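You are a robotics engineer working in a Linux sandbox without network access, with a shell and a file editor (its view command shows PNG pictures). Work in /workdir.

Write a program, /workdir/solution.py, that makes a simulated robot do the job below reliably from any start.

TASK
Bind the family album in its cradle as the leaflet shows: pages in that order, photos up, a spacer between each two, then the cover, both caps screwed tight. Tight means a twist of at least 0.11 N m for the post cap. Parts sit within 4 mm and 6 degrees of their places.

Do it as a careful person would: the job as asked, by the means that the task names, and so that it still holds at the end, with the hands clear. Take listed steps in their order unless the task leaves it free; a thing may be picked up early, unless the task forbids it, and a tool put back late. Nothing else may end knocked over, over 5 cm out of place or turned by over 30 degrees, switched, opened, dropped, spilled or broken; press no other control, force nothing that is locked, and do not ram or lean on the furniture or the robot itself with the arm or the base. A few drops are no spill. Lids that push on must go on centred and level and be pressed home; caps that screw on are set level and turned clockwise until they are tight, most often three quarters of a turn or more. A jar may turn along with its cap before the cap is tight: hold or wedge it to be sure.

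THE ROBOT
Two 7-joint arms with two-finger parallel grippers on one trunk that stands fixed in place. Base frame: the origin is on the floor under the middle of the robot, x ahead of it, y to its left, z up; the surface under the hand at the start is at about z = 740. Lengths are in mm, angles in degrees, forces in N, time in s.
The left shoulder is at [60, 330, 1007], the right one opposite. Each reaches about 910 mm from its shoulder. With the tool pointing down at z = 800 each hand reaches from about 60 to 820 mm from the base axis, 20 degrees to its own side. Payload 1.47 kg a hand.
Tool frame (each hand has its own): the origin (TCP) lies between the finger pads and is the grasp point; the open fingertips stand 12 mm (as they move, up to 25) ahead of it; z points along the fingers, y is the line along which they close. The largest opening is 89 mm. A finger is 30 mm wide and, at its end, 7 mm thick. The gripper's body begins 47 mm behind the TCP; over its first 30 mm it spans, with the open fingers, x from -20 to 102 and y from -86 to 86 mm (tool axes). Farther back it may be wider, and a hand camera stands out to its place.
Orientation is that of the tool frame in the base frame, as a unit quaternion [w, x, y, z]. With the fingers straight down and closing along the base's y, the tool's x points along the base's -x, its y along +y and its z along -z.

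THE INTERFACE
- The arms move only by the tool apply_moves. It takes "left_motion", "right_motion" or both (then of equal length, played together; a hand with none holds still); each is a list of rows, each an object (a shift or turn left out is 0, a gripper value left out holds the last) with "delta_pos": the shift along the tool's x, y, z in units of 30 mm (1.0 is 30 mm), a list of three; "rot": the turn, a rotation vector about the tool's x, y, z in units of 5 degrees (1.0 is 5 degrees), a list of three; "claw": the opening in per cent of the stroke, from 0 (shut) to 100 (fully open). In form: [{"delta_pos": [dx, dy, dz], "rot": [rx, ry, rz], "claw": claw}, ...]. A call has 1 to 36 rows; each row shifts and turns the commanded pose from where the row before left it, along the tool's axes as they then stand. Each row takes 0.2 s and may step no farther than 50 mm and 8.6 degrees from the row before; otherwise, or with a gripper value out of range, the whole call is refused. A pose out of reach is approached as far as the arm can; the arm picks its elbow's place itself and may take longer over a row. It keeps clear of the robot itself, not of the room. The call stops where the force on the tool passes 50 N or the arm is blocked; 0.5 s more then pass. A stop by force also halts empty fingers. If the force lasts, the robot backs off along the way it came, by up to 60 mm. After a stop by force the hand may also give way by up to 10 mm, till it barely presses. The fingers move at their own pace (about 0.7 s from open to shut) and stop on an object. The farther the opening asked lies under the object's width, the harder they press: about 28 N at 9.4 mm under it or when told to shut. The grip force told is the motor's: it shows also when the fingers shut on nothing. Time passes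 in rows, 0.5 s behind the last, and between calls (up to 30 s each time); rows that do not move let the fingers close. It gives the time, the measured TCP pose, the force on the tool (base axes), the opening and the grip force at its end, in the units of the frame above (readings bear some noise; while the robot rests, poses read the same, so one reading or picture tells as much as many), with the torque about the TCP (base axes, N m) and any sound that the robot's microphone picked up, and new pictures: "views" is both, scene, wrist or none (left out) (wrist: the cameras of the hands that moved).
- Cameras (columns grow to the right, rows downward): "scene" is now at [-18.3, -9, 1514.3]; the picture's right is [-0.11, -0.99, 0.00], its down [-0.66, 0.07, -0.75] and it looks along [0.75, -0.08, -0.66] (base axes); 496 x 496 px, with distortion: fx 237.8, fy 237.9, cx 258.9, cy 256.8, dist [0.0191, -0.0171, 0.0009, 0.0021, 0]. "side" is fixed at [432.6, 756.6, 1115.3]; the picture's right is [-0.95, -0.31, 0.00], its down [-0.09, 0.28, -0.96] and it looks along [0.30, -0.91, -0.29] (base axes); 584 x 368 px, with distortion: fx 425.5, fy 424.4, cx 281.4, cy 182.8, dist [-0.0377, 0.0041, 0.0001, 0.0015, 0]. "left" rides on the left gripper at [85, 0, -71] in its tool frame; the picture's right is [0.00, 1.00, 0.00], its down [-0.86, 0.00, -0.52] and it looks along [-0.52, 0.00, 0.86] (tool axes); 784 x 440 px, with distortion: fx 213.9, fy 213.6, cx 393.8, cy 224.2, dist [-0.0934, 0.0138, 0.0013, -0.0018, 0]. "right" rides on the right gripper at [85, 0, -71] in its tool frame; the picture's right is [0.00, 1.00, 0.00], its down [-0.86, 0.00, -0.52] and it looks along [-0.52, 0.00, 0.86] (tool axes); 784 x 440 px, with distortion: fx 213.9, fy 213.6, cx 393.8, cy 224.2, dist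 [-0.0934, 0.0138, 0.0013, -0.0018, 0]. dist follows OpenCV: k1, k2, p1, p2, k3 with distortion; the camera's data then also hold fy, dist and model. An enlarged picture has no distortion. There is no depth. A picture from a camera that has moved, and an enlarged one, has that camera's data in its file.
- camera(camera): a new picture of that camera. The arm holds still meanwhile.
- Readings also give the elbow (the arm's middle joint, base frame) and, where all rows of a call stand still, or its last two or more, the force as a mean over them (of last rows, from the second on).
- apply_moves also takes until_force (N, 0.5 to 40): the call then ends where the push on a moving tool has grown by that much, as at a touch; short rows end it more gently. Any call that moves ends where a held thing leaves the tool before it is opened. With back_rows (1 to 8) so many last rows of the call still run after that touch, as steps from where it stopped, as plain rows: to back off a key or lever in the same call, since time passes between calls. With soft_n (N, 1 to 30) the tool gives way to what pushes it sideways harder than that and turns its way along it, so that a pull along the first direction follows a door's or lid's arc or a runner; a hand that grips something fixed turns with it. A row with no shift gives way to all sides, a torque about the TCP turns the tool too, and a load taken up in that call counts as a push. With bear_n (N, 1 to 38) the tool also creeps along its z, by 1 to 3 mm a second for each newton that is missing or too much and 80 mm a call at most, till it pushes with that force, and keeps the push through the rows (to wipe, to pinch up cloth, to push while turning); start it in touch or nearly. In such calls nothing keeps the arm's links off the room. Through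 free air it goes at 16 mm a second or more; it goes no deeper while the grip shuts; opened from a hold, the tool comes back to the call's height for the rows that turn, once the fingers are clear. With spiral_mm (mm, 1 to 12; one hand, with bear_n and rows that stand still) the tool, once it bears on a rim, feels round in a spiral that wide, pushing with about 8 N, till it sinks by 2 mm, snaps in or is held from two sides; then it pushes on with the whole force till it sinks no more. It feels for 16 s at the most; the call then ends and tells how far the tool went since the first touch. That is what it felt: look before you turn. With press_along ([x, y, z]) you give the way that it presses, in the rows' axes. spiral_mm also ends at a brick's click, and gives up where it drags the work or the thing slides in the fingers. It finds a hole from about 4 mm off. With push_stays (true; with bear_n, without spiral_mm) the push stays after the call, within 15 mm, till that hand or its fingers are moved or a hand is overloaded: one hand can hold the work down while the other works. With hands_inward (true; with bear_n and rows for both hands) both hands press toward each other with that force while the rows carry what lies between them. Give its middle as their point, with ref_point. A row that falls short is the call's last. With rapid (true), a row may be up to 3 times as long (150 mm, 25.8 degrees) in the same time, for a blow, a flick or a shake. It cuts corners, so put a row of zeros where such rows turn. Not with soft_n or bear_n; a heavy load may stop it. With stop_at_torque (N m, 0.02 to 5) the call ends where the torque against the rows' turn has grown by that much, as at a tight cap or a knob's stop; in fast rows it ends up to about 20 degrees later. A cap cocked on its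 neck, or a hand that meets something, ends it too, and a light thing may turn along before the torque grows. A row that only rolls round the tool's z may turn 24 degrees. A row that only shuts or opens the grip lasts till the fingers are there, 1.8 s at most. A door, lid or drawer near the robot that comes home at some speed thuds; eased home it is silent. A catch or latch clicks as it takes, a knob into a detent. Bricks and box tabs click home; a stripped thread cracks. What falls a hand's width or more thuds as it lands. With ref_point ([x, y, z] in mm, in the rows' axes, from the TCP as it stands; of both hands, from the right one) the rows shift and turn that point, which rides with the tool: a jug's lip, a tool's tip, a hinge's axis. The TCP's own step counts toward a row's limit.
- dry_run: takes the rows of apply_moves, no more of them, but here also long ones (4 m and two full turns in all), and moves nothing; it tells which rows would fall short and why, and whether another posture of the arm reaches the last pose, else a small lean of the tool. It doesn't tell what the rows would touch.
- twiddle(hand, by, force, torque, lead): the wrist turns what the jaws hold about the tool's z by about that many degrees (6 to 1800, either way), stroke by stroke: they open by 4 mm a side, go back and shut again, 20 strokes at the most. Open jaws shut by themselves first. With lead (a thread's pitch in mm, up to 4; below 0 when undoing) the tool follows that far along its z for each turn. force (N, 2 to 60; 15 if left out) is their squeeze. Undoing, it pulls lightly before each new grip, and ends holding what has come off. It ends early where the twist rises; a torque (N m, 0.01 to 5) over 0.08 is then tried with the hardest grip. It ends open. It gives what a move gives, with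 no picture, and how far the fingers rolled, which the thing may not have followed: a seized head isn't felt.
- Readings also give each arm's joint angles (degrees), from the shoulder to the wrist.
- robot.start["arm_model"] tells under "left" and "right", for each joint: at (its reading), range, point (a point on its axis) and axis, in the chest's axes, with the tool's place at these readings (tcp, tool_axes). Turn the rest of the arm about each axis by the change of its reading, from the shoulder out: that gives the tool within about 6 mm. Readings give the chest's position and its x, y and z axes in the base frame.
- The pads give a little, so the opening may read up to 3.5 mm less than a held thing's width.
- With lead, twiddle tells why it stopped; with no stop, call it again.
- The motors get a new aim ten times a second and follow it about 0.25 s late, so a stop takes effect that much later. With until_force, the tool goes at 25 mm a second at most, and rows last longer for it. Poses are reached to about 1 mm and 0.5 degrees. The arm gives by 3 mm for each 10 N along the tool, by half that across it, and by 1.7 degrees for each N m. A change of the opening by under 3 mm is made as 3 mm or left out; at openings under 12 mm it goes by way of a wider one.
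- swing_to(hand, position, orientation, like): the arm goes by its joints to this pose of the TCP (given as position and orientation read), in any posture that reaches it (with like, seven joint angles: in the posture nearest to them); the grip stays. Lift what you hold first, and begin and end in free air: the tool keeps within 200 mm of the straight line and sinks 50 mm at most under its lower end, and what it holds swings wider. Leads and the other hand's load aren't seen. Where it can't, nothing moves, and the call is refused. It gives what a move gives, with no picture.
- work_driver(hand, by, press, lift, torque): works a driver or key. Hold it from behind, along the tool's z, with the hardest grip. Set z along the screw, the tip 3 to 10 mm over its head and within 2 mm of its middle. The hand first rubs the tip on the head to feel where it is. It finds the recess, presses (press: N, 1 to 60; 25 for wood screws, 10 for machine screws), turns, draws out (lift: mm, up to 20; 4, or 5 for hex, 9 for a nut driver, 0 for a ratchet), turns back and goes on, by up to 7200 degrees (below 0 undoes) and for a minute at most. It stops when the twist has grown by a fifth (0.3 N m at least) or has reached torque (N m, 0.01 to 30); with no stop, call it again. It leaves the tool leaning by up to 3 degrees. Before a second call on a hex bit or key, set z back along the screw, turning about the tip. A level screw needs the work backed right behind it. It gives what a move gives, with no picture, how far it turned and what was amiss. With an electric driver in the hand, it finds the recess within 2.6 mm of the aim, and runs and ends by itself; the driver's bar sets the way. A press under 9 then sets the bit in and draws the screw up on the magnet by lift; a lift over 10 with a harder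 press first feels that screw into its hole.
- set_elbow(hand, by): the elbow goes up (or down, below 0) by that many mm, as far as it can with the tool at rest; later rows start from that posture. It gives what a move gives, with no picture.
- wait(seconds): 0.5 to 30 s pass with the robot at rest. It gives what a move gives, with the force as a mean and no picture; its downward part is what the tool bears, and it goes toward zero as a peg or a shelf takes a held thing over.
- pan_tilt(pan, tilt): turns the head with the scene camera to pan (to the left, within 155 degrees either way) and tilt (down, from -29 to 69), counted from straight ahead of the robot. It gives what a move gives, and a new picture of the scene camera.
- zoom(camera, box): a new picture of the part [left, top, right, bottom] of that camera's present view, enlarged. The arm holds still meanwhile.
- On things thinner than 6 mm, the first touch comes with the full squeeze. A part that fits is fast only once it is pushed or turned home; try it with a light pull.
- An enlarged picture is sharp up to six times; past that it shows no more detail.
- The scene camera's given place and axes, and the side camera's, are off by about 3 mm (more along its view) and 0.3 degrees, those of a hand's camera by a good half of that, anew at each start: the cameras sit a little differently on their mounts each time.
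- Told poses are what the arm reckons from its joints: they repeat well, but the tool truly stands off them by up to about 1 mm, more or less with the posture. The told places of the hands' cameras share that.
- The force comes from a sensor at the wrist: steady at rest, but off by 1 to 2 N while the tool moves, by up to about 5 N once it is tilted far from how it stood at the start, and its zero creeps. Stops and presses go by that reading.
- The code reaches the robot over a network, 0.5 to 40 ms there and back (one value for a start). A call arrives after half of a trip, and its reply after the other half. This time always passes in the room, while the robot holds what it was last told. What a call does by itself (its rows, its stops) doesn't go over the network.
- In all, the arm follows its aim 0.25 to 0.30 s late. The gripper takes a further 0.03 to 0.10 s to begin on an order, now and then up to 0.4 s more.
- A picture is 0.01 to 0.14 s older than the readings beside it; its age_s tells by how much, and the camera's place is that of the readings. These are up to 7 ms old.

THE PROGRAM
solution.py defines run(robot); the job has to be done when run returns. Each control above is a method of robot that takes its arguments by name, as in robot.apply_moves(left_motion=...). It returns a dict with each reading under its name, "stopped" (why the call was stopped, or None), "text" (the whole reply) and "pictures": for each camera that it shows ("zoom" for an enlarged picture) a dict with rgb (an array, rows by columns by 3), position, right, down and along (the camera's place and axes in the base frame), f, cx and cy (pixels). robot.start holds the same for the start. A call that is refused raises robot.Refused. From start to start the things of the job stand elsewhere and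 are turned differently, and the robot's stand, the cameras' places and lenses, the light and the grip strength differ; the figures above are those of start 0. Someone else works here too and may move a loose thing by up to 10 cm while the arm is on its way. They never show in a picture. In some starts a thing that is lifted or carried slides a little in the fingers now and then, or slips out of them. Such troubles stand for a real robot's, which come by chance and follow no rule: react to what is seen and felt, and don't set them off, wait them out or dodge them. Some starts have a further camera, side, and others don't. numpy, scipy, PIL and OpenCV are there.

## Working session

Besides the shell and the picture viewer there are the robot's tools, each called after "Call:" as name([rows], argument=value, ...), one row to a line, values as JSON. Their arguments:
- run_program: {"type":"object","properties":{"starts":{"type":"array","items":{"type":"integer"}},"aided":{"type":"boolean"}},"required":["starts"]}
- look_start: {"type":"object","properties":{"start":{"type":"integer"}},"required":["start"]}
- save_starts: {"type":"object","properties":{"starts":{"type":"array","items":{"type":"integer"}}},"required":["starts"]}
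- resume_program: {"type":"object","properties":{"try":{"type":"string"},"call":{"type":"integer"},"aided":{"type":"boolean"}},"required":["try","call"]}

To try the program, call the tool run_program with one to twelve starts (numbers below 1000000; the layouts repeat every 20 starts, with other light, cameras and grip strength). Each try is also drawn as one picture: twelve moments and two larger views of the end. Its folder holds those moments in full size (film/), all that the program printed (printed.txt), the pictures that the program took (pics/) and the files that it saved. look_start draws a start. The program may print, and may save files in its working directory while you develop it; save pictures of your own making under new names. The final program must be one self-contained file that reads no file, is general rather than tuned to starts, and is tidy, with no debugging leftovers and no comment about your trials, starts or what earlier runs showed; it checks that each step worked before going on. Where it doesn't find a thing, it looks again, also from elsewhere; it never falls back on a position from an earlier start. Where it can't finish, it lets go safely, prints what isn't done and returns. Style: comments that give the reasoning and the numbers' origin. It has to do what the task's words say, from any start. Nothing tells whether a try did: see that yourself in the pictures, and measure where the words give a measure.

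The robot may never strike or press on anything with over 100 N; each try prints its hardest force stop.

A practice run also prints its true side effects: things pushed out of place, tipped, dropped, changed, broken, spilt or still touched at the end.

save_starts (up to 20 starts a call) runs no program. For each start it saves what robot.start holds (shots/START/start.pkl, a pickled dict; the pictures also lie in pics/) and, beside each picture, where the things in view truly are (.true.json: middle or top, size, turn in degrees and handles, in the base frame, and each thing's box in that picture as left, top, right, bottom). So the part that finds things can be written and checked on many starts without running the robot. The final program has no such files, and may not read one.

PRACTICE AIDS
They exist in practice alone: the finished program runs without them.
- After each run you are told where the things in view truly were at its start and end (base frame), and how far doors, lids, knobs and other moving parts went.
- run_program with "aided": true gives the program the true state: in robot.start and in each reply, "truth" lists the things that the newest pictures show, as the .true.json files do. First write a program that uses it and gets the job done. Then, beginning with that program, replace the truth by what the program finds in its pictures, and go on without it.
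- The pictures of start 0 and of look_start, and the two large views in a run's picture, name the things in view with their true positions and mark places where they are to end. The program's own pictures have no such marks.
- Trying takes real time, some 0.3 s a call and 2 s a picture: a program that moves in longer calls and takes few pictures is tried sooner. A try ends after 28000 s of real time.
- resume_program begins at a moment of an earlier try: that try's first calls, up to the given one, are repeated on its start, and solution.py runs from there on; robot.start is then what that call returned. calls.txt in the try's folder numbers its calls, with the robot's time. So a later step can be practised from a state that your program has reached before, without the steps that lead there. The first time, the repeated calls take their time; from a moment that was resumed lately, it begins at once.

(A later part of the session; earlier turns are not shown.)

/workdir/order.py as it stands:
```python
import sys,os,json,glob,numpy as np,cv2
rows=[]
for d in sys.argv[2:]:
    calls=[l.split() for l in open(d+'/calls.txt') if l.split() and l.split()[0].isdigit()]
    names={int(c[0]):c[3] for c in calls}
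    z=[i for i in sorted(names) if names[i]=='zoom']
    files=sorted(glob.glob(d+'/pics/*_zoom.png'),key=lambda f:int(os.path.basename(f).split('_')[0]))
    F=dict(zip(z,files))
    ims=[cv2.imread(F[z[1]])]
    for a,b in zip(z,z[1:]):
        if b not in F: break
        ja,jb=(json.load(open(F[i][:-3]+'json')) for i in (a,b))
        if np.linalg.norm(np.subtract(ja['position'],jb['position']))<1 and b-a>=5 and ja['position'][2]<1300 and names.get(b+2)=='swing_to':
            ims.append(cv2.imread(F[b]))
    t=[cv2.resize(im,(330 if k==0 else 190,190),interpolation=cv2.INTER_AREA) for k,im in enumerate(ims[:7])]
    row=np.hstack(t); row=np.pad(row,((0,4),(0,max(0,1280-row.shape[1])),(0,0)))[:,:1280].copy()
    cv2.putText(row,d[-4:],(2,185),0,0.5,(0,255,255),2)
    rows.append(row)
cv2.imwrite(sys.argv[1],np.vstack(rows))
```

View /workdir/v/order_a.png

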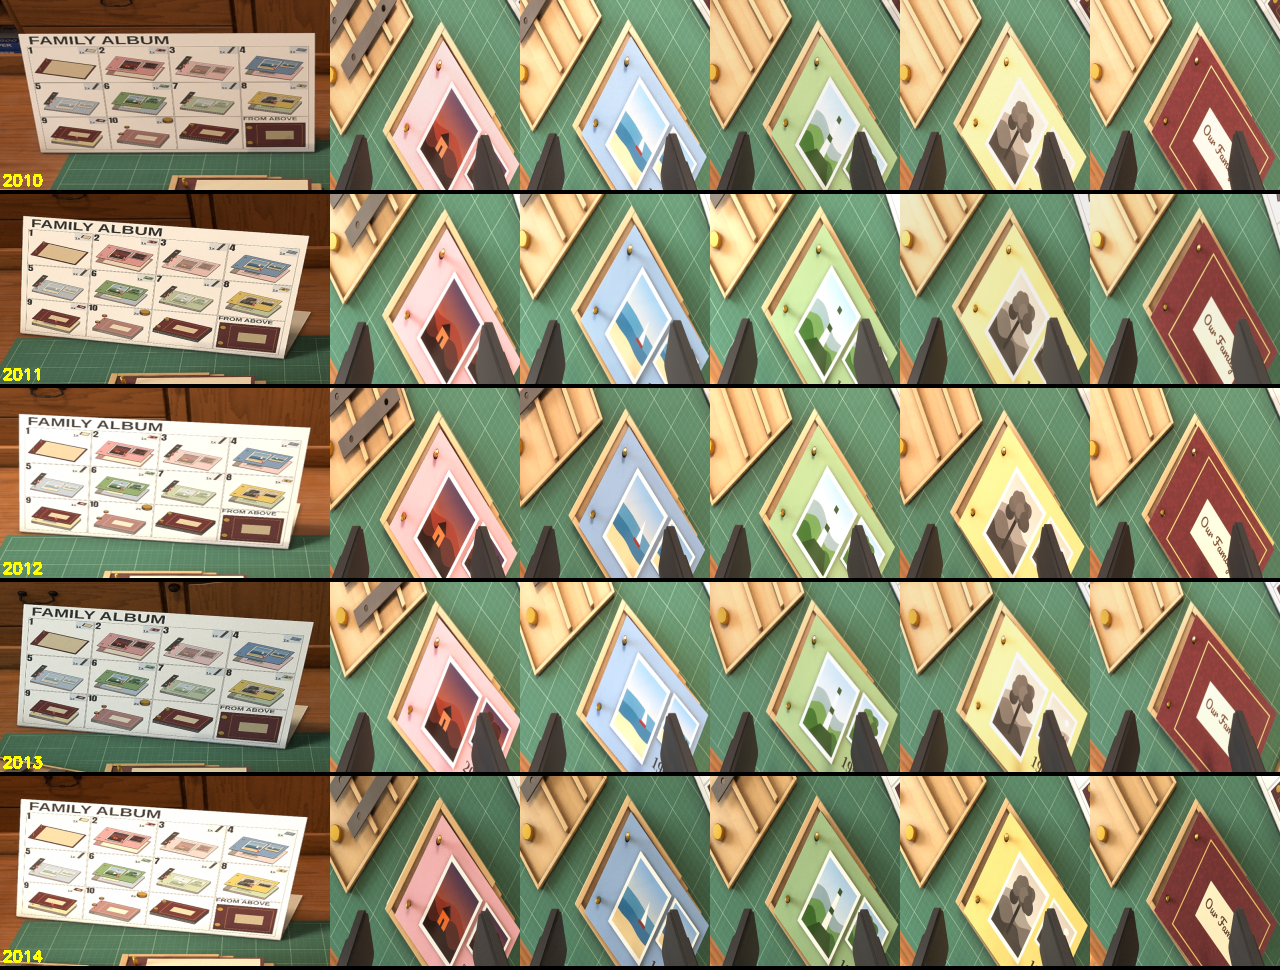

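View /workdir/v/order_b.png

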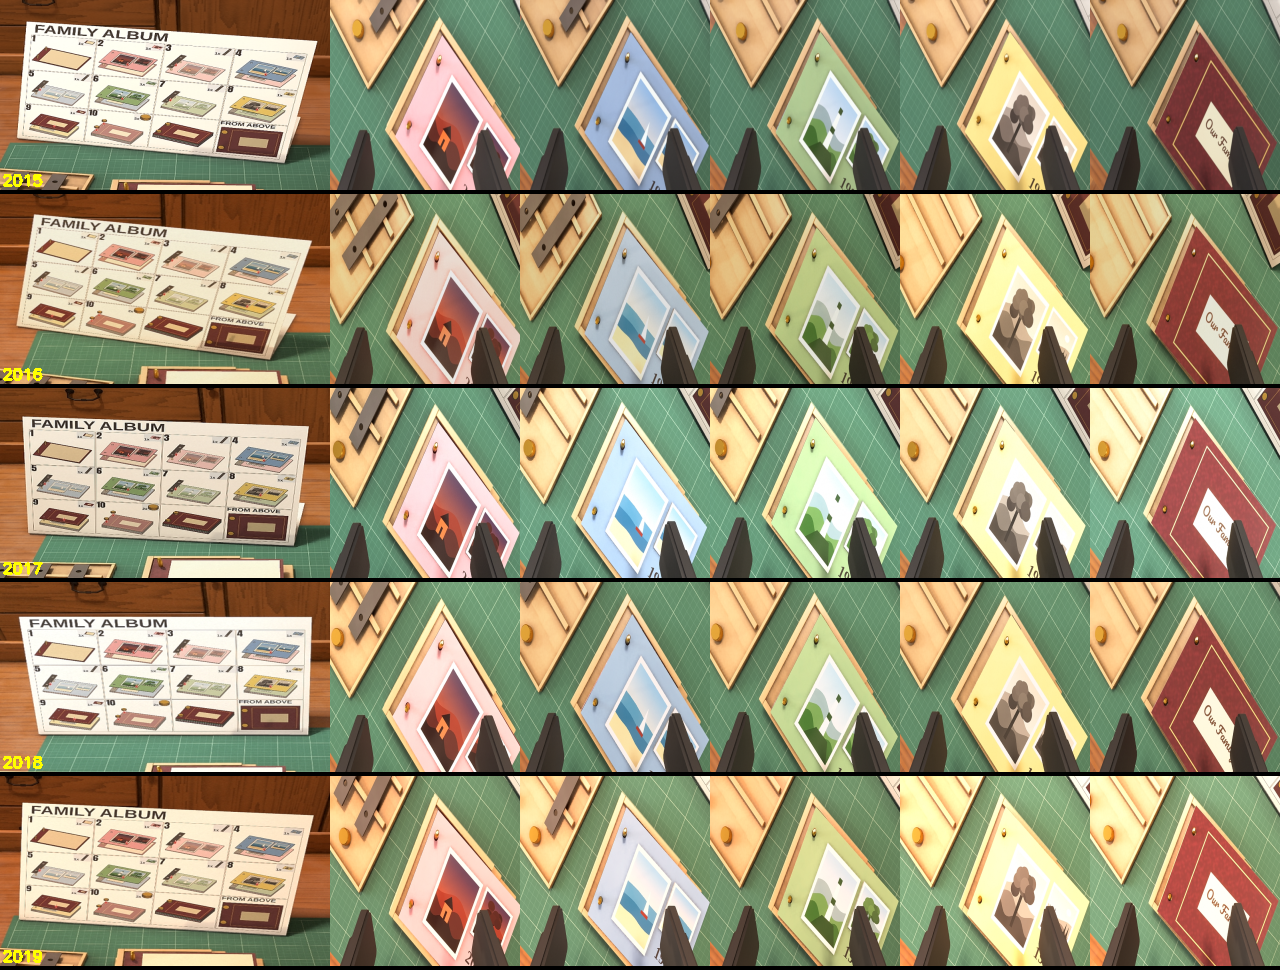

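Call:
run_program(starts=[2020,2021,2022,2023,2024,2025,2026,2027,2028,2029])

```text
start 2020: the program ran to its end; ended at 862 s after 516 calls; force stops 0; side effects: none; picture: runs/105_start2020/film.png
truly, at the start (base frame, mm): album page middle [642.0, -302.0, 840.0], turned -7.0 degrees; spacer strip middle [722.0, 285.0, 756.0], turned -90.0 degrees; album page middle [725.0, -312.0, 840.0], turned -7.0 degrees; spacer strip middle [722.0, 230.0, 756.0], turned -90.0 degrees; album page middle [600.0, -298.0, 840.0], turned -7.0 degrees; spacer strip middle [722.0, 175.0, 756.0], turned -90.0 degrees; album page middle [685.0, -307.0, 840.0], turned -7.0 degrees; album cover middle [761.0, -316.0, 840.0], turned 173.0 degrees; post cap middle [621.0, 265.0, 750.0], turned 124.0 degrees; post cap middle [632.0, 195.0, 750.0], turned 90.0 degrees; album back middle [710.0, -30.0, 800.0], turned -90.0 degrees; binding cradle middle [710.0, -30.0, 765.0], turned -90.0 degrees; binding tray middle [700.0, 230.0, 747.0], turned -90.0 degrees; page rack middle [678.0, -306.0, 758.0], turned -97.0 degrees
truly, at the end (base frame, mm): album page middle [709.0, -29.0, 790.0], turned -91.0 degrees; spacer strip middle [711.0, 49.0, 801.0], turned -91.0 degrees; album page middle [709.0, -30.0, 795.0], turned -91.0 degrees; spacer strip middle [711.0, 48.0, 791.0], turned -91.0 degrees; album page middle [710.0, -29.0, 800.0], turned -91.0 degrees; spacer strip middle [711.0, 49.0, 796.0], turned -91.0 degrees; album page middle [709.0, -29.0, 804.0], turned -91.0 degrees; album cover middle [709.0, -29.0, 806.0], turned -91.0 degrees; post cap middle [751.0, 48.0, 813.0], turned 74.0 degrees; post cap middle [671.0, 49.0, 813.0], turned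 32.0 degrees
the far cap: the left hand did not get to [633. 196. 801.]: stopped in row 3 (left hand): the held thing left the tool; the commanded pose is now the measured one
The album is bound.

start 2021: the program ran to its end; ended at 770 s after 494 calls; force stops 0; side effects: none; picture: runs/105_start2021/film.png
truly, at the start (base frame, mm): album page middle [492.0, -317.0, 840.0], turned -5.0 degrees; spacer strip middle [559.0, 284.0, 756.0], turned -94.0 degrees; album page middle [576.0, -324.0, 840.0], turned -5.0 degrees; spacer strip middle [555.0, 229.0, 756.0], turned -94.0 degrees; album page middle [451.0, -313.0, 840.0], turned -5.0 degrees; spacer strip middle [551.0, 174.0, 756.0], turned -94.0 degrees; album page middle [536.0, -321.0, 840.0], turned -5.0 degrees; album cover middle [612.0, -327.0, 840.0], turned 174.0 degrees; post cap middle [468.0, 271.0, 750.0], turned 86.0 degrees; post cap middle [463.0, 201.0, 750.0], turned 86.0 degrees; album back middle [560.0, -30.0, 800.0], turned -90.0 degrees; page rack middle [529.0, -320.0, 758.0], turned -95.0 degrees; binding cradle middle [560.0, -30.0, 765.0], turned -90.0 degrees; binding tray middle [533.0, 231.0, 747.0], turned -94.0 degrees
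truly, at the end (base frame, mm): album page middle [559.0, -29.0, 790.0], turned -91.0 degrees; spacer strip middle [560.0, 49.0, 791.0], turned -90.0 degrees; album page middle [559.0, -29.0, 795.0], turned -90.0 degrees; spacer strip middle [561.0, 49.0, 801.0], turned -90.0 degrees; album page middle [559.0, -29.0, 800.0], turned -90.0 degrees; spacer strip middle [561.0, 49.0, 796.0], turned -90.0 degrees; album page middle [559.0, -29.0, 804.0], turned -90.0 degrees; album cover middle [559.0, -29.0, 806.0], turned -90.0 degrees; post cap middle [520.0, 49.0, 813.0], turned 18.0 degrees; post cap middle [600.0, 48.0, 813.0], turned 31.0 degrees; page rack middle [529.0, -320.0, 758.0], turned -95.0 degrees
The album is bound.

start 2022: the program ran to its end; ended at 743 s after 475 calls; force stops 0; side effects: none; picture: runs/105_start2022/film.png
truly, at the start (base frame, mm): album page middle [430.0, -271.0, 840.0], turned -9.0 degrees; spacer strip middle [522.0, 335.0, 756.0], turned -90.0 degrees; album page middle [513.0, -285.0, 840.0], turned -9.0 degrees; spacer strip middle [522.0, 280.0, 756.0], turned -90.0 degrees; album page middle [389.0, -264.0, 840.0], turned -9.0 degrees; spacer strip middle [522.0, 225.0, 756.0], turned -90.0 degrees; album page middle [473.0, -278.0, 840.0], turned -9.0 degrees; album cover middle [548.0, -291.0, 840.0], turned 170.0 degrees; post cap middle [432.0, 315.0, 750.0], turned 90.0 degrees; post cap middle [432.0, 245.0, 750.0], turned 90.0 degrees; album back middle [510.0, 20.0, 800.0], turned -90.0 degrees; binding cradle middle [510.0, 20.0, 765.0], turned -90.0 degrees; binding tray middle [500.0, 280.0, 747.0], turned -90.0 degrees; album leaflet middle [790.0, 53.0, 873.0], turned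 -106.0 degrees; page rack middle [466.0, -277.0, 758.0], turned -99.0 degrees
truly, at the end (base frame, mm): album page middle [509.0, 22.0, 790.0], turned -90.0 degrees; spacer strip middle [510.0, 100.0, 791.0], turned -90.0 degrees; album page middle [509.0, 22.0, 795.0], turned -90.0 degrees; spacer strip middle [509.0, 100.0, 796.0], turned -90.0 degrees; album page middle [509.0, 22.0, 800.0], turned -90.0 degrees; spacer strip middle [509.0, 100.0, 801.0], turned -90.0 degrees; album page middle [509.0, 22.0, 804.0], turned -90.0 degrees; album cover middle [510.0, 22.0, 806.0], turned -90.0 degrees; post cap middle [549.0, 100.0, 813.0], turned 51.0 degrees; post cap middle [469.0, 100.0, 813.0], turned 28.0 degrees; page rack middle [466.0, -277.0, 758.0], turned -99.0 degrees; binding tray middle [500.0, 280.0, 747.0], turned -90.0 degrees
The album is bound.

start 2023: the program ran to its end; ended at 795 s after 495 calls; force stops 0; side effects: none; picture: runs/105_start2023/film.png
truly, at the start (base frame, mm): album page middle [493.0, -163.0, 840.0], turned -10.0 degrees; spacer strip middle [572.0, 435.0, 756.0], turned -90.0 degrees; album page middle [576.0, -178.0, 840.0], turned -10.0 degrees; spacer strip middle [572.0, 380.0, 756.0], turned -90.0 degrees; album page middle [452.0, -156.0, 840.0], turned -10.0 degrees; spacer strip middle [572.0, 325.0, 756.0], turned -90.0 degrees; album page middle [536.0, -171.0, 840.0], turned -10.0 degrees; album cover middle [611.0, -184.0, 840.0], turned 169.0 degrees; post cap middle [482.0, 415.0, 750.0], turned 90.0 degrees; post cap middle [482.0, 345.0, 750.0], turned 90.0 degrees; page rack middle [529.0, -170.0, 758.0], turned -100.0 degrees; album back middle [560.0, 120.0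, 800.0], turned -90.0 degrees; binding cradle middle [560.0, 120.0, 765.0], turned -90.0 degrees
truly, at the end (base frame, mm): album page middle [559.0, 121.0, 790.0], turned -91.0 degrees; spacer strip middle [561.0, 200.0, 801.0], turned -90.0 degrees; album page middle [559.0, 120.0, 795.0], turned -90.0 degrees; spacer strip middle [561.0, 199.0, 791.0], turned -90.0 degrees; album page middle [559.0, 122.0, 800.0], turned -90.0 degrees; spacer strip middle [561.0, 200.0, 796.0], turned -90.0 degrees; album page middle [560.0, 122.0, 804.0], turned -90.0 degrees; album cover middle [560.0, 122.0, 806.0], turned -90.0 degrees; post cap middle [520.0, 199.0, 813.0], turned 34.0 degrees; post cap middle [600.0, 198.0, 813.0], turned 38.0 degrees; binding tray middle [550.0, 380.0, 747.0], turned -90.0 degrees
the far cap: it is not in the left hand
The album is bound.

start 2024: the program ran to its end; ended at 782 s after 477 calls; force stops 0; side effects: none; picture: runs/105_start2024/film.png
truly, at the start (base frame, mm): album page middle [603.0, -221.0, 840.0], turned 8.0 degrees; spacer strip middle [699.0, 377.0, 756.0], turned -99.0 degrees; album page middle [686.0, -210.0, 840.0], turned 8.0 degrees; spacer strip middle [691.0, 323.0, 756.0], turned -99.0 degrees; album page middle [562.0, -227.0, 840.0], turned 8.0 degrees; spacer strip middle [682.0, 269.0, 756.0], turned -99.0 degrees; album page middle [646.0, -216.0, 840.0], turned 8.0 degrees; album cover middle [722.0, -205.0, 840.0], turned -173.0 degrees; post cap middle [607.0, 372.0, 750.0], turned 81.0 degrees; post cap middle [581.0, 314.0, 750.0], turned 28.0 degrees; page rack middle [639.0, -216.0, 758.0], turned -82.0 degrees; album back middle [660.0, 70.0, 800.0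], turned -90.0 degrees; binding cradle middle [660.0, 70.0, 765.0], turned -90.0 degrees
truly, at the end (base frame, mm): album page middle [659.0, 71.0, 790.0], turned -90.0 degrees; spacer strip middle [660.0, 150.0, 801.0], turned -90.0 degrees; album page middle [659.0, 71.0, 795.0], turned -90.0 degrees; spacer strip middle [660.0, 150.0, 791.0], turned -90.0 degrees; album page middle [659.0, 72.0, 800.0], turned -90.0 degrees; spacer strip middle [660.0, 150.0, 796.0], turned -90.0 degrees; album page middle [659.0, 72.0, 804.0], turned -90.0 degrees; album cover middle [659.0, 72.0, 806.0], turned -90.0 degrees; post cap middle [619.0, 149.0, 813.0], turned 26.0 degrees; post cap middle [699.0, 149.0, 813.0], turned -20.0 degrees
The album is bound.

start 2025: the program ran to its end; ended at 698 s after 265 calls; force stops 0; side effects: album page pink on the floor; picture: runs/105_start2025/film.png
truly, at the start (base frame, mm): album page middle [546.0, -373.0, 840.0], turned 1.0 degrees; spacer strip middle [602.0, 233.0, 756.0], turned -93.0 degrees; album page middle [630.0, -371.0, 840.0], turned 1.0 degrees; spacer strip middle [599.0, 178.0, 756.0], turned -93.0 degrees; album page middle [504.0, -374.0, 840.0], turned 1.0 degrees; spacer strip middle [597.0, 123.0, 756.0], turned -93.0 degrees; album page middle [589.0, -372.0, 840.0], turned 1.0 degrees; album cover middle [665.0, -370.0, 840.0], turned -179.0 degrees; post cap middle [498.0, 205.0, 750.0], turned 91.0 degrees; post cap middle [505.0, 135.0, 750.0], turned -169.0 degrees; album back middle [610.0, -80.0, 800.0], turned -90.0 degrees; binding cradle middle [610.0, -80.0, 765.0], turned -90.0 degrees; binding tray middle [577.0, 179.0, 747.0], turned -93.0 degrees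; album leaflet middle [907.0, -55.0, 873.0], turned -91.0 degrees; page rack middle [582.0, -372.0, 758.0], turned -89.0 degrees
truly, at the end (base frame, mm): album page middle [264.0, -184.0, 2.0], turned -145.0 degrees; spacer strip middle [602.0, 233.0, 756.0], turned -93.0 degrees; album page middle [683.0, -350.0, 840.0], turned -1.0 degrees; spacer strip middle [599.0, 178.0, 756.0], turned -93.0 degrees; album page middle [557.0, -350.0, 840.0], turned -1.0 degrees; spacer strip middle [597.0, 123.0, 756.0], turned -93.0 degrees; album page middle [642.0, -350.0, 840.0], turned -1.0 degrees; album cover middle [723.0, -351.0, 840.0], turned -1.0 degrees; post cap middle [498.0, 205.0, 750.0], turned 91.0 degrees; post cap middle [505.0, 135.0, 750.0], turned -169.0 degrees
page 1: the right hand did not get to [ 496.  -59. 1131.]: stopped in row 10 (right hand): the held thing left the tool; the commanded pose is now the measured one
page 1: it has fallen and cannot be seen
page 1: it has fallen and cannot be seen
page 1: it has fallen and cannot be seen
page 1: it has fallen and cannot be seen
page 1: it has fallen and cannot be seen
page 1: it has fallen and cannot be seen
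page 1: it has fallen and cannot be seen
Not done: page 1; spacer 1; page 2; spacer 2; page 3; spacer 3; page 4; the cover; squaring the album in its cradle; the far cap; the near cap; the last check of the album's place

start 2026: the program ran to its end; ended at 832 s after 491 calls; force stops 0; side effects: none; picture: runs/105_start2026/film.png
truly, at the start (base frame, mm): album page middle [635.0, -300.0, 840.0], turned -5.0 degrees; spacer strip middle [724.0, 283.0, 756.0], turned -91.0 degrees; album page middle [718.0, -308.0, 840.0], turned -5.0 degrees; spacer strip middle [724.0, 228.0, 756.0], turned -91.0 degrees; album page middle [593.0, -297.0, 840.0], turned -5.0 degrees; spacer strip middle [723.0, 173.0, 756.0], turned -91.0 degrees; album page middle [678.0, -304.0, 840.0], turned -5.0 degrees; album cover middle [754.0, -311.0, 840.0], turned 174.0 degrees; post cap middle [634.0, 264.0, 750.0], turned 89.0 degrees; post cap middle [633.0, 194.0, 750.0], turned 89.0 degrees; album back middle [710.0, -30.0, 800.0], turned -90.0 degrees; binding cradle middle [710.0, -30.0, 765.0], turned -90.0 degrees; page rack middle [671.0, -303.0, 758.0], turned -95.0 degrees; binding tray middle [702.0, 228.0, 747.0], turned -91.0 degrees
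truly, at the end (base frame, mm): album page middle [709.0, -29.0, 790.0], turned -91.0 degrees; spacer strip middle [711.0, 49.0, 801.0], turned -91.0 degrees; album page middle [709.0, -29.0, 795.0], turned -91.0 degrees; spacer strip middle [711.0, 49.0, 791.0], turned -91.0 degrees; album page middle [709.0, -29.0, 800.0], turned -91.0 degrees; spacer strip middle [711.0, 49.0, 796.0], turned -91.0 degrees; album page middle [709.0, -29.0, 804.0], turned -91.0 degrees; album cover middle [709.0, -29.0, 806.0], turned -91.0 degrees; post cap middle [670.0, 49.0, 813.0], turned 24.0 degrees; post cap middle [750.0, 48.0, 813.0], turned 36.0 degrees
The album is bound.

start 2027: the program ran to its end; ended at 836 s after 494 calls; force stops 0; side effects: none; picture: runs/105_start2027/film.png
truly, at the start (base frame, mm): album page middle [605.0, -192.0, 840.0], turned 7.0 degrees; spacer strip middle [678.0, 436.0, 756.0], turned -101.0 degrees; album page middle [689.0, -183.0, 840.0], turned 7.0 degrees; spacer strip middle [668.0, 382.0, 756.0], turned -101.0 degrees; album page middle [563.0, -197.0, 840.0], turned 7.0 degrees; spacer strip middle [658.0, 328.0, 756.0], turned -101.0 degrees; album page middle [648.0, -187.0, 840.0], turned 7.0 degrees; album cover middle [724.0, -178.0, 840.0], turned -174.0 degrees; post cap middle [587.0, 441.0, 750.0], turned 64.0 degrees; post cap middle [564.0, 379.0, 750.0], turned -120.0 degrees; album back middle [660.0, 120.0, 800.0], turned -90.0 degrees
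truly, at the end (base frame, mm): album page middle [659.0, 120.0, 790.0], turned -91.0 degrees; spacer strip middle [661.0, 200.0, 801.0], turned -90.0 degrees; album page middle [659.0, 120.0, 795.0], turned -90.0 degrees; spacer strip middle [661.0, 200.0, 796.0], turned -90.0 degrees; album page middle [660.0, 122.0, 800.0], turned -90.0 degrees; spacer strip middle [661.0, 198.0, 791.0], turned -90.0 degrees; album page middle [660.0, 122.0, 804.0], turned -90.0 degrees; album cover middle [660.0, 122.0, 806.0], turned -90.0 degrees; post cap middle [620.0, 199.0, 813.0], turned 13.0 degrees; post cap middle [700.0, 198.0, 813.0], turned -171.0 degrees
the near cap: it is not where it was
The album is bound.

start 2028: the program ran to its end; ended at 779 s after 479 calls; force stops 0; side effects: none; picture: runs/105_start2028/film.png
truly, at the start (base frame, mm): album page middle [579.0, -292.0, 840.0], turned 25.0 degrees; spacer strip middle [710.0, 329.0, 756.0], turned -99.0 degrees; album page middle [656.0, -257.0, 840.0], turned 25.0 degrees; spacer strip middle [701.0, 275.0, 756.0], turned -99.0 degrees; album page middle [541.0, -310.0, 840.0], turned 25.0 degrees; spacer strip middle [692.0, 220.0, 756.0], turned -99.0 degrees; album page middle [619.0, -274.0, 840.0], turned 25.0 degrees; album cover middle [688.0, -242.0, 840.0], turned -156.0 degrees; post cap middle [618.0, 323.0, 750.0], turned 81.0 degrees; post cap middle [607.0, 254.0, 750.0], turned 81.0 degrees; album back middle [660.0, 20.0, 800.0], turned -90.0 degrees; binding cradle middle [660.0, 20.0, 765.0], turned -90.0 degrees; page rack middle [612.0, -277.0, 758.0], turned -65.0 degrees
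truly, at the end (base frame, mm): album page middle [659.0, 21.0, 790.0], turned -91.0 degrees; spacer strip middle [661.0, 99.0, 801.0], turned -91.0 degrees; album page middle [659.0, 20.0, 795.0], turned -90.0 degrees; spacer strip middle [661.0, 99.0, 791.0], turned -91.0 degrees; album page middle [660.0, 21.0, 800.0], turned -91.0 degrees; spacer strip middle [661.0, 99.0, 796.0], turned -91.0 degrees; album page middle [660.0, 21.0, 804.0], turned -91.0 degrees; album cover middle [660.0, 21.0, 806.0], turned -91.0 degrees; post cap middle [620.0, 99.0, 813.0], turned 26.0 degrees; post cap middle [700.0, 98.0, 813.0], turned 33.0 degrees
The album is bound.

start 2029: the program ran to its end; ended at 812 s after 505 calls; force stops 0; side effects: none; picture: runs/105_start2029/film.png
truly, at the start (base frame, mm): album page middle [445.0, -257.0, 840.0], turned -4.0 degrees; spacer strip middle [560.0, 331.0, 756.0], turned -101.0 degrees; album page middle [529.0, -263.0, 840.0], turned -4.0 degrees; spacer strip middle [550.0, 277.0, 756.0], turned -101.0 degrees; album page middle [403.0, -253.0, 840.0], turned -4.0 degrees; spacer strip middle [539.0, 223.0, 756.0], turned -101.0 degrees; album page middle [488.0, -260.0, 840.0], turned -4.0 degrees; album cover middle [565.0, -266.0, 840.0], turned 175.0 degrees; post cap middle [468.0, 328.0, 750.0], turned 79.0 degrees; post cap middle [455.0, 259.0, 750.0], turned 79.0 degrees; album back middle [510.0, 20.0, 800.0], turned -90.0 degrees; binding cradle middle [510.0, 20.0, 765.0], turned -90.0 degrees; page rack middle [481.0, -259.0, 758.0], turned -94.0 degrees; binding tray middle [528.0, 281.0, 747.0], turned -101.0 degrees; checked napkin middle [659.0, -584.0, 760.0], its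 own corners [[587.0, -535.0, 741.0], [628.0, -643.0, 741.0], [627.0, -620.0, 778.0], [715.0, -463.0, 743.0]], 22% lying open
truly, at the end (base frame, mm): album page middle [509.0, 21.0, 790.0], turned -90.0 degrees; spacer strip middle [510.0, 100.0, 801.0], turned -90.0 degrees; album page middle [509.0, 21.0, 795.0], turned -90.0 degrees; spacer strip middle [509.0, 100.0, 796.0], turned -90.0 degrees; album page middle [509.0, 22.0, 800.0], turned -90.0 degrees; spacer strip middle [510.0, 99.0, 791.0], turned -90.0 degrees; album page middle [509.0, 22.0, 804.0], turned -90.0 degrees; album cover middle [509.0, 22.0, 806.0], turned -90.0 degrees; post cap middle [549.0, 99.0, 813.0], turned 19.0 degrees; post cap middle [469.0, 99.0, 813.0], turned 14.0 degrees; page rack middle [481.0, -259.0, 758.0], turned -94.0 degrees
spacer 1: it does not go over the posts
The album is bound.
```

```bash
cd /workdir && awk '/^def refine/{f=1} f{print} /^# -+ the job/{exit}' solution.py | sed -n '42,600p'
```

```text
# ---------------------------------------------------------------- the things

# Heights: the table's is given; the others are measured up from it on the parts.
TABLE = 740.0
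BACK_TOP = TABLE + 48
POST_TIP = TABLE + 75
SHOULDER = POST_TIP - 7      # the 5 mm thread ends on the 6 mm shaft
RACK_TOP = TABLE + 190
FENCE_TOP = TABLE + 50
RAIL_TOP = TABLE + 15
TRAY_FLOOR = TABLE + 5
PAGE, COVER, SPACER, CAP_HEIGHT = 2.0, 3.0, 3.0, 11.0   # thicknesses
SPACER_WIDTH, CAP_WIDTH = 22.0, 20.0
RAILS = np.array([-5.0, 50])                            # across the tray, from its middle
PAIR = np.array([[-40.0, 0, 0], [40, 0, 0]])            # posts, and holes, about their middle

# A sheet's frame: origin in the middle of the photo side, x from the holes to the free
# end, z out of the photos.  Its holes' frame has x along them, like the posts' frame.
SHEET_CORNERS = np.array([[-90.0, -65, 0], [90, -65, 0], [90, 65, 0], [-90, 65, 0]])
SHEET_HOLES = Pose([-78, 0, 0], axes(Y, Z))
FREE_END, HOLED_END = 90 * X, -90 * X


def corners_within(inset):
    return SHEET_CORNERS - inset * np.sign(SHEET_CORNERS)


def sheet_end(depth, count):
    """The free end of a sheet, with so much of both sides."""
    return Outline(edge((90 - depth, -65), (90, -65), count), edge((90, -65), (90, 65), 12),
                   edge((90, 65), (90 - depth, 65), count), thickness=PAGE, shade=0.6)


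def holes(count):
    return [ring(x, 0, -4, count) for x in PAIR[:, 0]]


# The outlines have the parts' own measures; the last numbers count the points on a rim.
SHEET = Outline(*box(90, 65, (14, 10)), thickness=PAGE)
HOLES = Outline(*holes(16), thickness=PAGE)
BOUND_END = Outline(*holes(16), edge((65, -30), (65, 12), 6), edge((65, 12), (-65, 12), 12),
                    edge((-65, 12), (-65, -30), 6), thickness=PAGE)
STRIP = Outline(*box(65, 11, (8, 3)), thickness=SPACER)
HOLED_STRIP = Outline(*box(65, 11, (16, 8)), *holes(16), thickness=SPACER)
CAP = Outline(ring(0, 0, CAP_WIDTH / 2, 32), thickness=CAP_HEIGHT - 1)
CAP_FACE = Outline(ring(0, 0, CAP_WIDTH / 2 - 0.9, 32))   # inside the chamfer
BORE = Outline(ring(0, 0, -2.6, 16))
CAP_SIDE = Outline(*box(CAP_HEIGHT / 2, CAP_WIDTH / 2, (5, 10)))   # lying with its axis along x
TRAY = Outline(*box(100, 100, (8, 8)), thickness=15)
LEAFLET = Outline(*box(210, 148.5, (8, 6)))   # an A3 board
# The cradle's fence, drawn about the place where the posts belong.
FENCE = Outline(edge((74.4, -100), (74.4, 21.4), 8), edge((74.4, 21.4), (-74.4, 21.4), 12),
                edge((-74.4, 21.4), (-74.4, -100), 8))
ENDPAPER = Outline(*box(60.5, 75.6, (8, 10)))   # on the album's back
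ENDPAPER_POSTS = Pose([0, 88.4, 0])             # the posts' frame in the endpaper's


def tinted(colour, brightness, ratios):
    """How like a colour each pixel is, given how far brightness and ratios may stray."""
    leeway = np.array([brightness, ratios, ratios])
    return lambda image: 1 / (1 + (((image - colour) / leeway) ** 2).sum(-1) ** 2)


# The materials' tones in warm room light (5.6 is full white), with leeway for other light.
WHITE = tinted((5.45, 0.05, 0.14), 0.8, 0.22)
GREY = tinted((4.7, 0.12, 0.1), 0.9, 0.21)
WOOD_COLOUR = np.array([5.3, 0.17, 0.33])
WOOD = tinted(WOOD_COLOUR, 0.6, 0.22)
BRASS = tinted((4.9, 0.3, 0.95), 2.0, 0.42)


def pale_wood(image):
    """Strong light washes the wood out to white."""
    return np.maximum(WOOD(image), WHITE(image))


def colour_at(view, points):
    pixels = view.project(points).astype(np.float32)[None]
    return np.median(cv2.remap(view.tones, pixels, None, cv2.INTER_LINEAR)[0], axis=0)


def sheet_colour(view, pose):
    """The colour of the margin at the free end, which no photo covers."""
    return colour_at(view, pose @ [[86, y, 0] for y in range(-56, 57, 8)])


def colour_gaps(wanted, seen):
    """Squared differences of all pairs of colours; brightness counts half."""
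    return (((np.array(wanted)[:, None] - np.array(seen)) * [0.5, 1, 1]) ** 2).sum(-1)


def brass_only(view, point, size):
    """The view with small brass things white and all else black.  Brass is yellower
    than any page, or else glints; both count from the surroundings' median colour."""
    around = tones(cv2.medianBlur(view.rgb, min(2 * int(size * view.scale(point) / 2) + 1, 201)))
    lead = view.tones - around
    yellow = lead[..., 2] / np.maximum(0.9 - around[..., 2], 0.3)
    glint = lead[..., 0] / np.clip(5.5 - around[..., 0], 0.25, 0.7)
    share = np.clip((np.maximum(yellow, 0) + np.maximum(glint, 0) - 0.2) / 0.6, 0, 1)
    bare = copy.copy(view)
    bare.tones = share[..., None] * np.float32([0.5, 0, 0])
    return bare


def post_outline(view, spine, posts, lowest):
    """The posts' silhouette, drawn in the plane of their tips: each slice of a post is
    a disc there, shifted toward the camera's foot."""
    eye = spine.inverse() @ view.pose.p
    slices = [(0, 1.7), (0.9, 2.65)]   # (depth, radius): the chamfered tip, then thread and shaft
    slices += [(depth, 2.65 if depth < 7 else 3) for depth in np.arange(2, lowest, 0.5)]
    parts = []
    for post in posts:
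        toward = unit((eye - post) * [1, 1, 0])
        discs = [((eye + (post - depth * Z - eye) * eye[2] / (eye[2] + depth)) * [1, 1, 0],
                  radius * eye[2] / (eye[2] + depth)) for depth, radius in slices]
        centres, radii = (np.array(column) for column in zip(*discs))
        out = np.array([turn(Z, a) @ -toward for a in np.linspace(-80, 80, 11)])
        outermost = np.argmax(out @ centres.T + radii, axis=1)
        parts.append((centres[outermost] + radii[outermost, None] * out, out))
        for side in (np.cross(Z, toward), np.cross(toward, Z)):
            down = np.linspace(2, len(slices) - 1, 4).astype(int)
            parts.append((centres[down] + radii[down, None] * side, np.tile(side, (4, 1))))
    return Outline(*parts)


def standing(x, y, lean=3):
    """A sheet in the rack, holes down, facing the robot and leaning back."""
    return Pose([x, y, RACK_TOP - 90], turn(Y, lean) @ axes(Z, -X))


def read_leaflet(view, pose):
    """The colours of the pages in the order of the steps, then the cover's.

    The steps fill a grid of panels, 101.5 by 86 mm; 2, 4, 6 and 8 each show a page.
    Its bare margin beside the holes runs from (-70, 85) to (-79, 64) in panel 2."""
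    margin = np.linspace([-70, 85, 0], [-79, 64, 0], 9)
    margin = np.vstack([margin + dx * X for dx in (-2, 0, 2)])
    pages = [margin + [203 * column, -86 * row, 0] for row in (0, 1) for column in (0, 1)]
    cover = np.linspace([125, -85, 0], [175, -85, 0], 9)   # in the last panel, from above
    return [colour_at(view, pose @ points) for points in pages + [cover]]


def find_posts(view, guess, reach, stack_top, posts=PAIR):
    """The posts' frame (at their tips, x from the near to the far one), or None.
    A single post tells neither the turn nor the depth."""
    view, visible = brass_only(view, guess.p, 18), min(POST_TIP - stack_top, 12)
    both = len(posts) - 1
    for reach, step, turns in ((reach, 1.2, both * reach / 3), (2, 0.5, both * 1.5)):
        score, guess = scan(view, post_outline(view, guess, posts, visible), guess, reach, step,
                            spread(turns, step), lambda image: 2 * image[..., 0])[0]
    pose, share = refine(view, post_outline(view, guess, posts, visible), guess,
                         (2, 2, 2 * both, 0, 0, 2 * both), 0.8)
    return pose if score > 0.28 and share > 0.6 else None


def locate(view, outline, guess, reach, turns, step, slack, tint=None, plane=np.eye(3), least=0.5):
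    """The pose of a thing within `reach` mm and `turns` degrees of a guess, or None."""
    size = np.linalg.norm(outline.rim, axis=1).max()
    score, pose = scan(view, outline, guess, reach, step, spread(turns, np.degrees(step / size)),
                       tint, plane)[0]
    pose, share = refine(view, outline, pose, slack, 1.5 * step, tint)
    return pose if score > least and share > 0.6 else None


def hued(colour):
    """How like a colour each pixel is in any slant of the light: the hue stays within
    some 10 degrees, while saturation and brightness stray far.  The cameras' casts
    differ by some 0.05 besides, which matters for a pale colour."""
    plane = np.array([[0, 0], [0.71, 0.41], [0, 0.82]])   # tones to an even plane of colours
    chroma = colour @ plane
    plane = plane @ np.column_stack([chroma, chroma[::-1] * [1, -1]]) / (chroma @ chroma)
    cast = 0.05 / np.linalg.norm(chroma)

    def likeness(image):
        along, across = np.moveaxis(image @ plane, -1, 0)
        offs = (across / (0.15 * np.abs(along) + 0.8 * cast), (along - 0.95) / (0.6 + 1.2 * cast),
                (image[..., 0] - colour[0]) / 0.7)
        return np.float32(1 / (1 + sum(off ** 2 for off in offs) ** 2))
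    return likeness


def rather_than(colour, rivals):
    """The likeness to a colour, cut down steeply wherever a rival colour fits better."""
    tints = [hued(each) for each in (colour, *rivals)]

    def likeness(image):
        own, *others = (tint(image) for tint in tints)
        return own * (own / (np.max([own, *others], axis=0) + 1e-6)) ** 8
    return likeness


def rim_fit(view, likeness, places, turns, gap):
    """For many poses of a sheet: how far its margin has the colour, and what lies `gap`
    pixels outside of it has not."""
    def all_round(corners, gap):
        quad = np.float32(view.project(places[:, None] + corners @ turns.transpose(0, 2, 1)))
        side = np.roll(quad, -1, 1) - quad
        way = np.sign(side[:, 0, 0] * side[:, 1, 1] - side[:, 0, 1] * side[:, 1, 0])
        quad += unit(side[..., ::-1] * [1, -1]) * gap * way[:, None, None]
        rim = quad[:, :, None] + np.linspace([0.06], [0.94], 8, dtype="f") * side[:, :, None]
        return cv2.remap(likeness, rim.reshape(len(rim), -1, 2), None, cv2.INTER_LINEAR)

    inside = np.minimum(all_round(SHEET_CORNERS, -gap), all_round(corners_within(7), 0))
    return (inside - all_round(SHEET_CORNERS, gap)).mean(1)


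def hunt(views, tint, low, high):
    """A sheet in any pose between two corners of a space, as (score, pose).  Of many random
    poses the fittest are varied again and again, in ever sharper pictures."""
    chance = np.random.default_rng(0)
    places, middle = chance.uniform(low, high, (30000, 3)), np.add(low, high) / 2
    turns = Rotation.random(len(places), chance)
    layers = [tint(cv2.GaussianBlur(view.tones, (0, 0), 0.7)) for view in views]
    for blur, count in zip(np.geomspace(16, 1, 36), np.geomspace(3000, 150, 36).astype(int)):
        R = turns.as_matrix()
        sunk = TABLE - blur - places[:, 2] + np.abs(R[:, 2, :2]) @ [90, 65]   # into the table
        fit = -0.01 * (np.maximum(sunk, 0) + np.maximum(places - high, 0).sum(1))
        for view, layer in zip(views, layers):
            gap = max(blur * view.scale(middle), 1.2)
            blurred = cv2.GaussianBlur(layer, (0, 0), gap / 2)
            fit += rim_fit(view, blurred, places, R, gap) / len(views)
        fittest = np.argsort(-fit)[:count]
        best = float(fit[fittest[0]]), Pose(places[fittest[0]], R[fittest[0]])
        parents = np.repeat(fittest, 10)
        change = chance.normal(size=(len(parents), 6))
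        change *= chance.uniform(0, 1.5 * blur, (len(parents), 1))
        places = places[parents] + change[:, :3]
        turns = turns[parents] * Rotation.from_rotvec(change[:, 3:] / 70)   # moves the rim as far
    return best


def right_way_round(views, tint, pose):
    """A sheet's rim fits four ways.  Its back is plain, and one end has holes; an end that
    is hidden in the rack is taken to have them."""
    def facing(pose):
        return [view for view in views if unit(view.pose.p - pose.p) @ pose.R[:, 2] > 0.25]

    def plain(pose):
        grid = pose @ [[[x, y, 0] for x in range(-60, 61, 12)] for y in range(-40, 41, 10)]
        patches = [cv2.remap(view.tones, np.float32(view.project(grid)), None, cv2.INTER_LINEAR)
                   for view in facing(pose)]
        even = [(tint(patch[:, 1:]) > 0.2) & (np.abs(np.diff(patch, axis=1)).max(2) < 0.08)
                for patch in patches]
        return max(map(np.mean, even), default=0.65)   # unseen: between a photo side and a back

    def holed(pose):
        ends = [side @ SHEET_HOLES for side in (pose, pose.turned(pose.R[:, 0], 180))]
        scores = [scan(view, HOLES, end, 5, 1, plane=end.R)[0][0]
                  for end in ends for view in facing(end)]
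        return max(scores, default=0) + pose.R[2, 0] / 6

    pose = min(pose, pose.turned(pose.R[:, 0], 180), key=plain)
    return max(pose, pose.turned(pose.R[:, 2], 180), key=holed)


# ---------------------------------------------------------------- holds

LAY_TILT = 9   # free end up, so that the lower finger (12.5 thick) clears the stack

# The left hand holds a sheet by its near edge, on the bare part beside the small photo.
# Its tip lies deep enough for the sheet to balance on that finger and on its bound end.
SIDE_GRIP = Pose([45, -31, 0], turn(Z, -12) @ axes(-X, Y)).backed(TIP)
CARRY_HEIGHT = RACK_TOP + 35   # clears the other sheets even if this one slides a little
HANDOVER = Pose([520, -40, TABLE + 295], axes(Z, Y))   # upright between the arms, holes down


def right_grip(x, y, slant):
    """The right hand's hold on a sheet: from the free end, or slanted toward the bare side."""
    return Pose([x, y, 0], turn(Z, -slant) @ axes(Y, -X)).backed(TIP)


def top_grip(slant):
    """The hold for carrying: 22 mm deep, beside the photos."""
    return right_grip(68 + slant ** 2 / 125, -25, slant)


def lifted(tool, grip, z, way=Z):
    """The tool pose moved till the held sheet's lowest corner is at this height."""
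    lowest = (tool @ grip.inverse() @ SHEET_CORNERS)[:, 2].min()
    return tool.shifted((z - lowest) / way[2] * way)


def plan_draw(hand, sheet):
    """How to draw a sheet: the hold, and the tool's poses at the grip, out of the slot
    and over the rack.  The sheet is first stood nearly upright, so that it would fall
    back into its slot.  Where the arm is too short to lift it straight up, the hold
    slants, the sheet is tipped forward, and it turns in its plane as it rises."""
    lean = np.degrees(np.arcsin(sheet.R[2, 2]))
    foot, plans = (sheet @ SHEET_CORNERS)[:, 2].min(), []
    for tip, slant in itertools.product((0, 1.5, 3, 4), (0, 12, -12, 25, -25)):
        grip = top_grip(slant)
        tipped = sheet.turned(sheet.R[:, 1], min(2 - tip - lean, 0), sheet @ HOLED_END)
        up, across, normal = tipped.R.T
        hold = tipped @ grip
        for lift, swing, shift in itertools.product(
                (45, 34), (0, 30, -30, 60, -60, 80, -80), (0, 50, -50, 100, -100)):
            free = hold.shifted(lift * up)   # the slots are 26 deep
            swung = free.turned(normal, -swing).shifted(shift * across)
            out = lifted(swung, grip, CARRY_HEIGHT, up)
            path = [free.toward(out, share) for share in np.linspace(0, 1, 7)]
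            dips = any(lifted(pose, grip, foot - 3 + lift).p[2] > pose.p[2] for pose in path)
            if dips or abs(slant + swing) > 95:
                continue
            strain = max(map(hand.stretch, path + [hold, HANDOVER @ grip])) - EASY_STRETCH + 8
            # Reach comes first; within it, the plainest way.
            cost = (3 * max(strain, 0) + tip ** 2 + abs(slant) / 3 + abs(swing) / 8
                    + abs(shift) / 25 - lift / 2)
            plans.append((cost, grip, hold, free, out))
    return min(plans, key=lambda plan: plan[0])[1:]


def overhead(hand, point, height):
    """The tool pose from which its camera looks straight down on a point."""
    R = downward(hand.azimuth(point), 31)
    return Pose(point + height * Z - R @ LENS, R)


def pinch(point, camera_heading, lean, ahead=0):
    """Fingers down with their lowest corner at the point's height, and the middle of
    their 32 mm wide ends `ahead` of it."""
    middle = point + ahead * level(camera_heading) + 15 * abs(np.sin(np.radians(lean))) * Z
    return Pose(middle, downward(camera_heading, lean)).backed(TIP)


def rods(pose, radius, *lines):
    """Obstacles for the fingers: level lines (x, y, x, y in a pose's frame), so thick."""
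    return [(*(pose @ [[x0, y0, 0], [x1, y1, 0]])[:, :2], radius) for x0, y0, x1, y1 in lines]


def clearance(points, obstacles):
    """The least level distance from the points to the obstacles."""
    points, gaps = np.reshape(points, (-1, 3))[:, :2], [np.inf]
    for a, b, radius in obstacles:
        share = np.clip((points - a) @ (b - a) / ((b - a) @ (b - a) + 1e-6), 0, 1)
        gaps.append(np.linalg.norm(points - a - np.outer(share, b - a), axis=1).min() - radius)
    return min(gaps)


def room(tool, width, held, obstacles):
    """How far the fingers' ends (32 by 7) stay from obstacles as they shut on a part."""
    return clearance(tool @ [[x, side * y, TIP] for x in range(-16, 17, 4) for side in (-1, 1)
                             for y in np.linspace(held / 2, width / 2 + 7, 5)], obstacles)


def upright(pose, z):
    """The pose set level at this height."""
    return Pose([*pose.p[:2], z], turn(Z, heading(pose.R[:, 0])))


class Sheet:
    """A page or the cover."""

    def __init__(self, name, colour, thickness):
        self.name, self.colour, self.thickness = name, colour, thickness
        self.shades = [tinted(colour, 0.8, 0.27),
                       tinted([min(colour[0] + 0.4, 5.5), *(0.4 * colour[1:])], 0.5, 0.2)]
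        self.pose = None      # in the rack
        self.lost_at = None   # about where it is, once it has slipped out of a hand
        self.slides = 0       # how often it has been slid over the table since

    def tint(self, image):
        """Its colour on the leaflet, or that colour washed out by strong light."""
        return np.maximum(*(shade(image) for shade in self.shades))


# ---------------------------------------------------------------- the job
```

```bash
cd /workdir; python order.py v/order_a.png runs/105_start202[0-4]; python order.py v/order_b.png runs/105_start202[6-9]; cmp solution.py runs/105_start2029/solution.py && cmp solution.py runs/104_start2010/solution.py && echo same file; sed -n 38,62p runs/105_start2025/calls.txt | awk '{printf "%s:%s:%s ",$1,$2,$4}'
```

```text
same file
38:64.7:apply_moves 39:66.7:apply_moves 40:67.6:apply_moves 41:68.6:apply_moves 42:70.2:apply_moves 43:72.5:apply_moves 44:73.4:set_elbow 45:75.8:apply_moves 46:76.8:apply_moves 47:78.4:apply_moves 48:79.1:apply_moves 49:81.8:swing_to 50:83.1:pan_tilt 51:83.1:zoom 52:87.0:swing_to 53:88.4:apply_moves 54:88.4:zoom 55:90.3:swing_to 56:91.1:apply_moves 57:91.1:zoom 58:93.5:swing_to 59:94.4:apply_moves 60:94.4:zoom 61:98.9:swing_to 62:99.6:apply_moves 
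```

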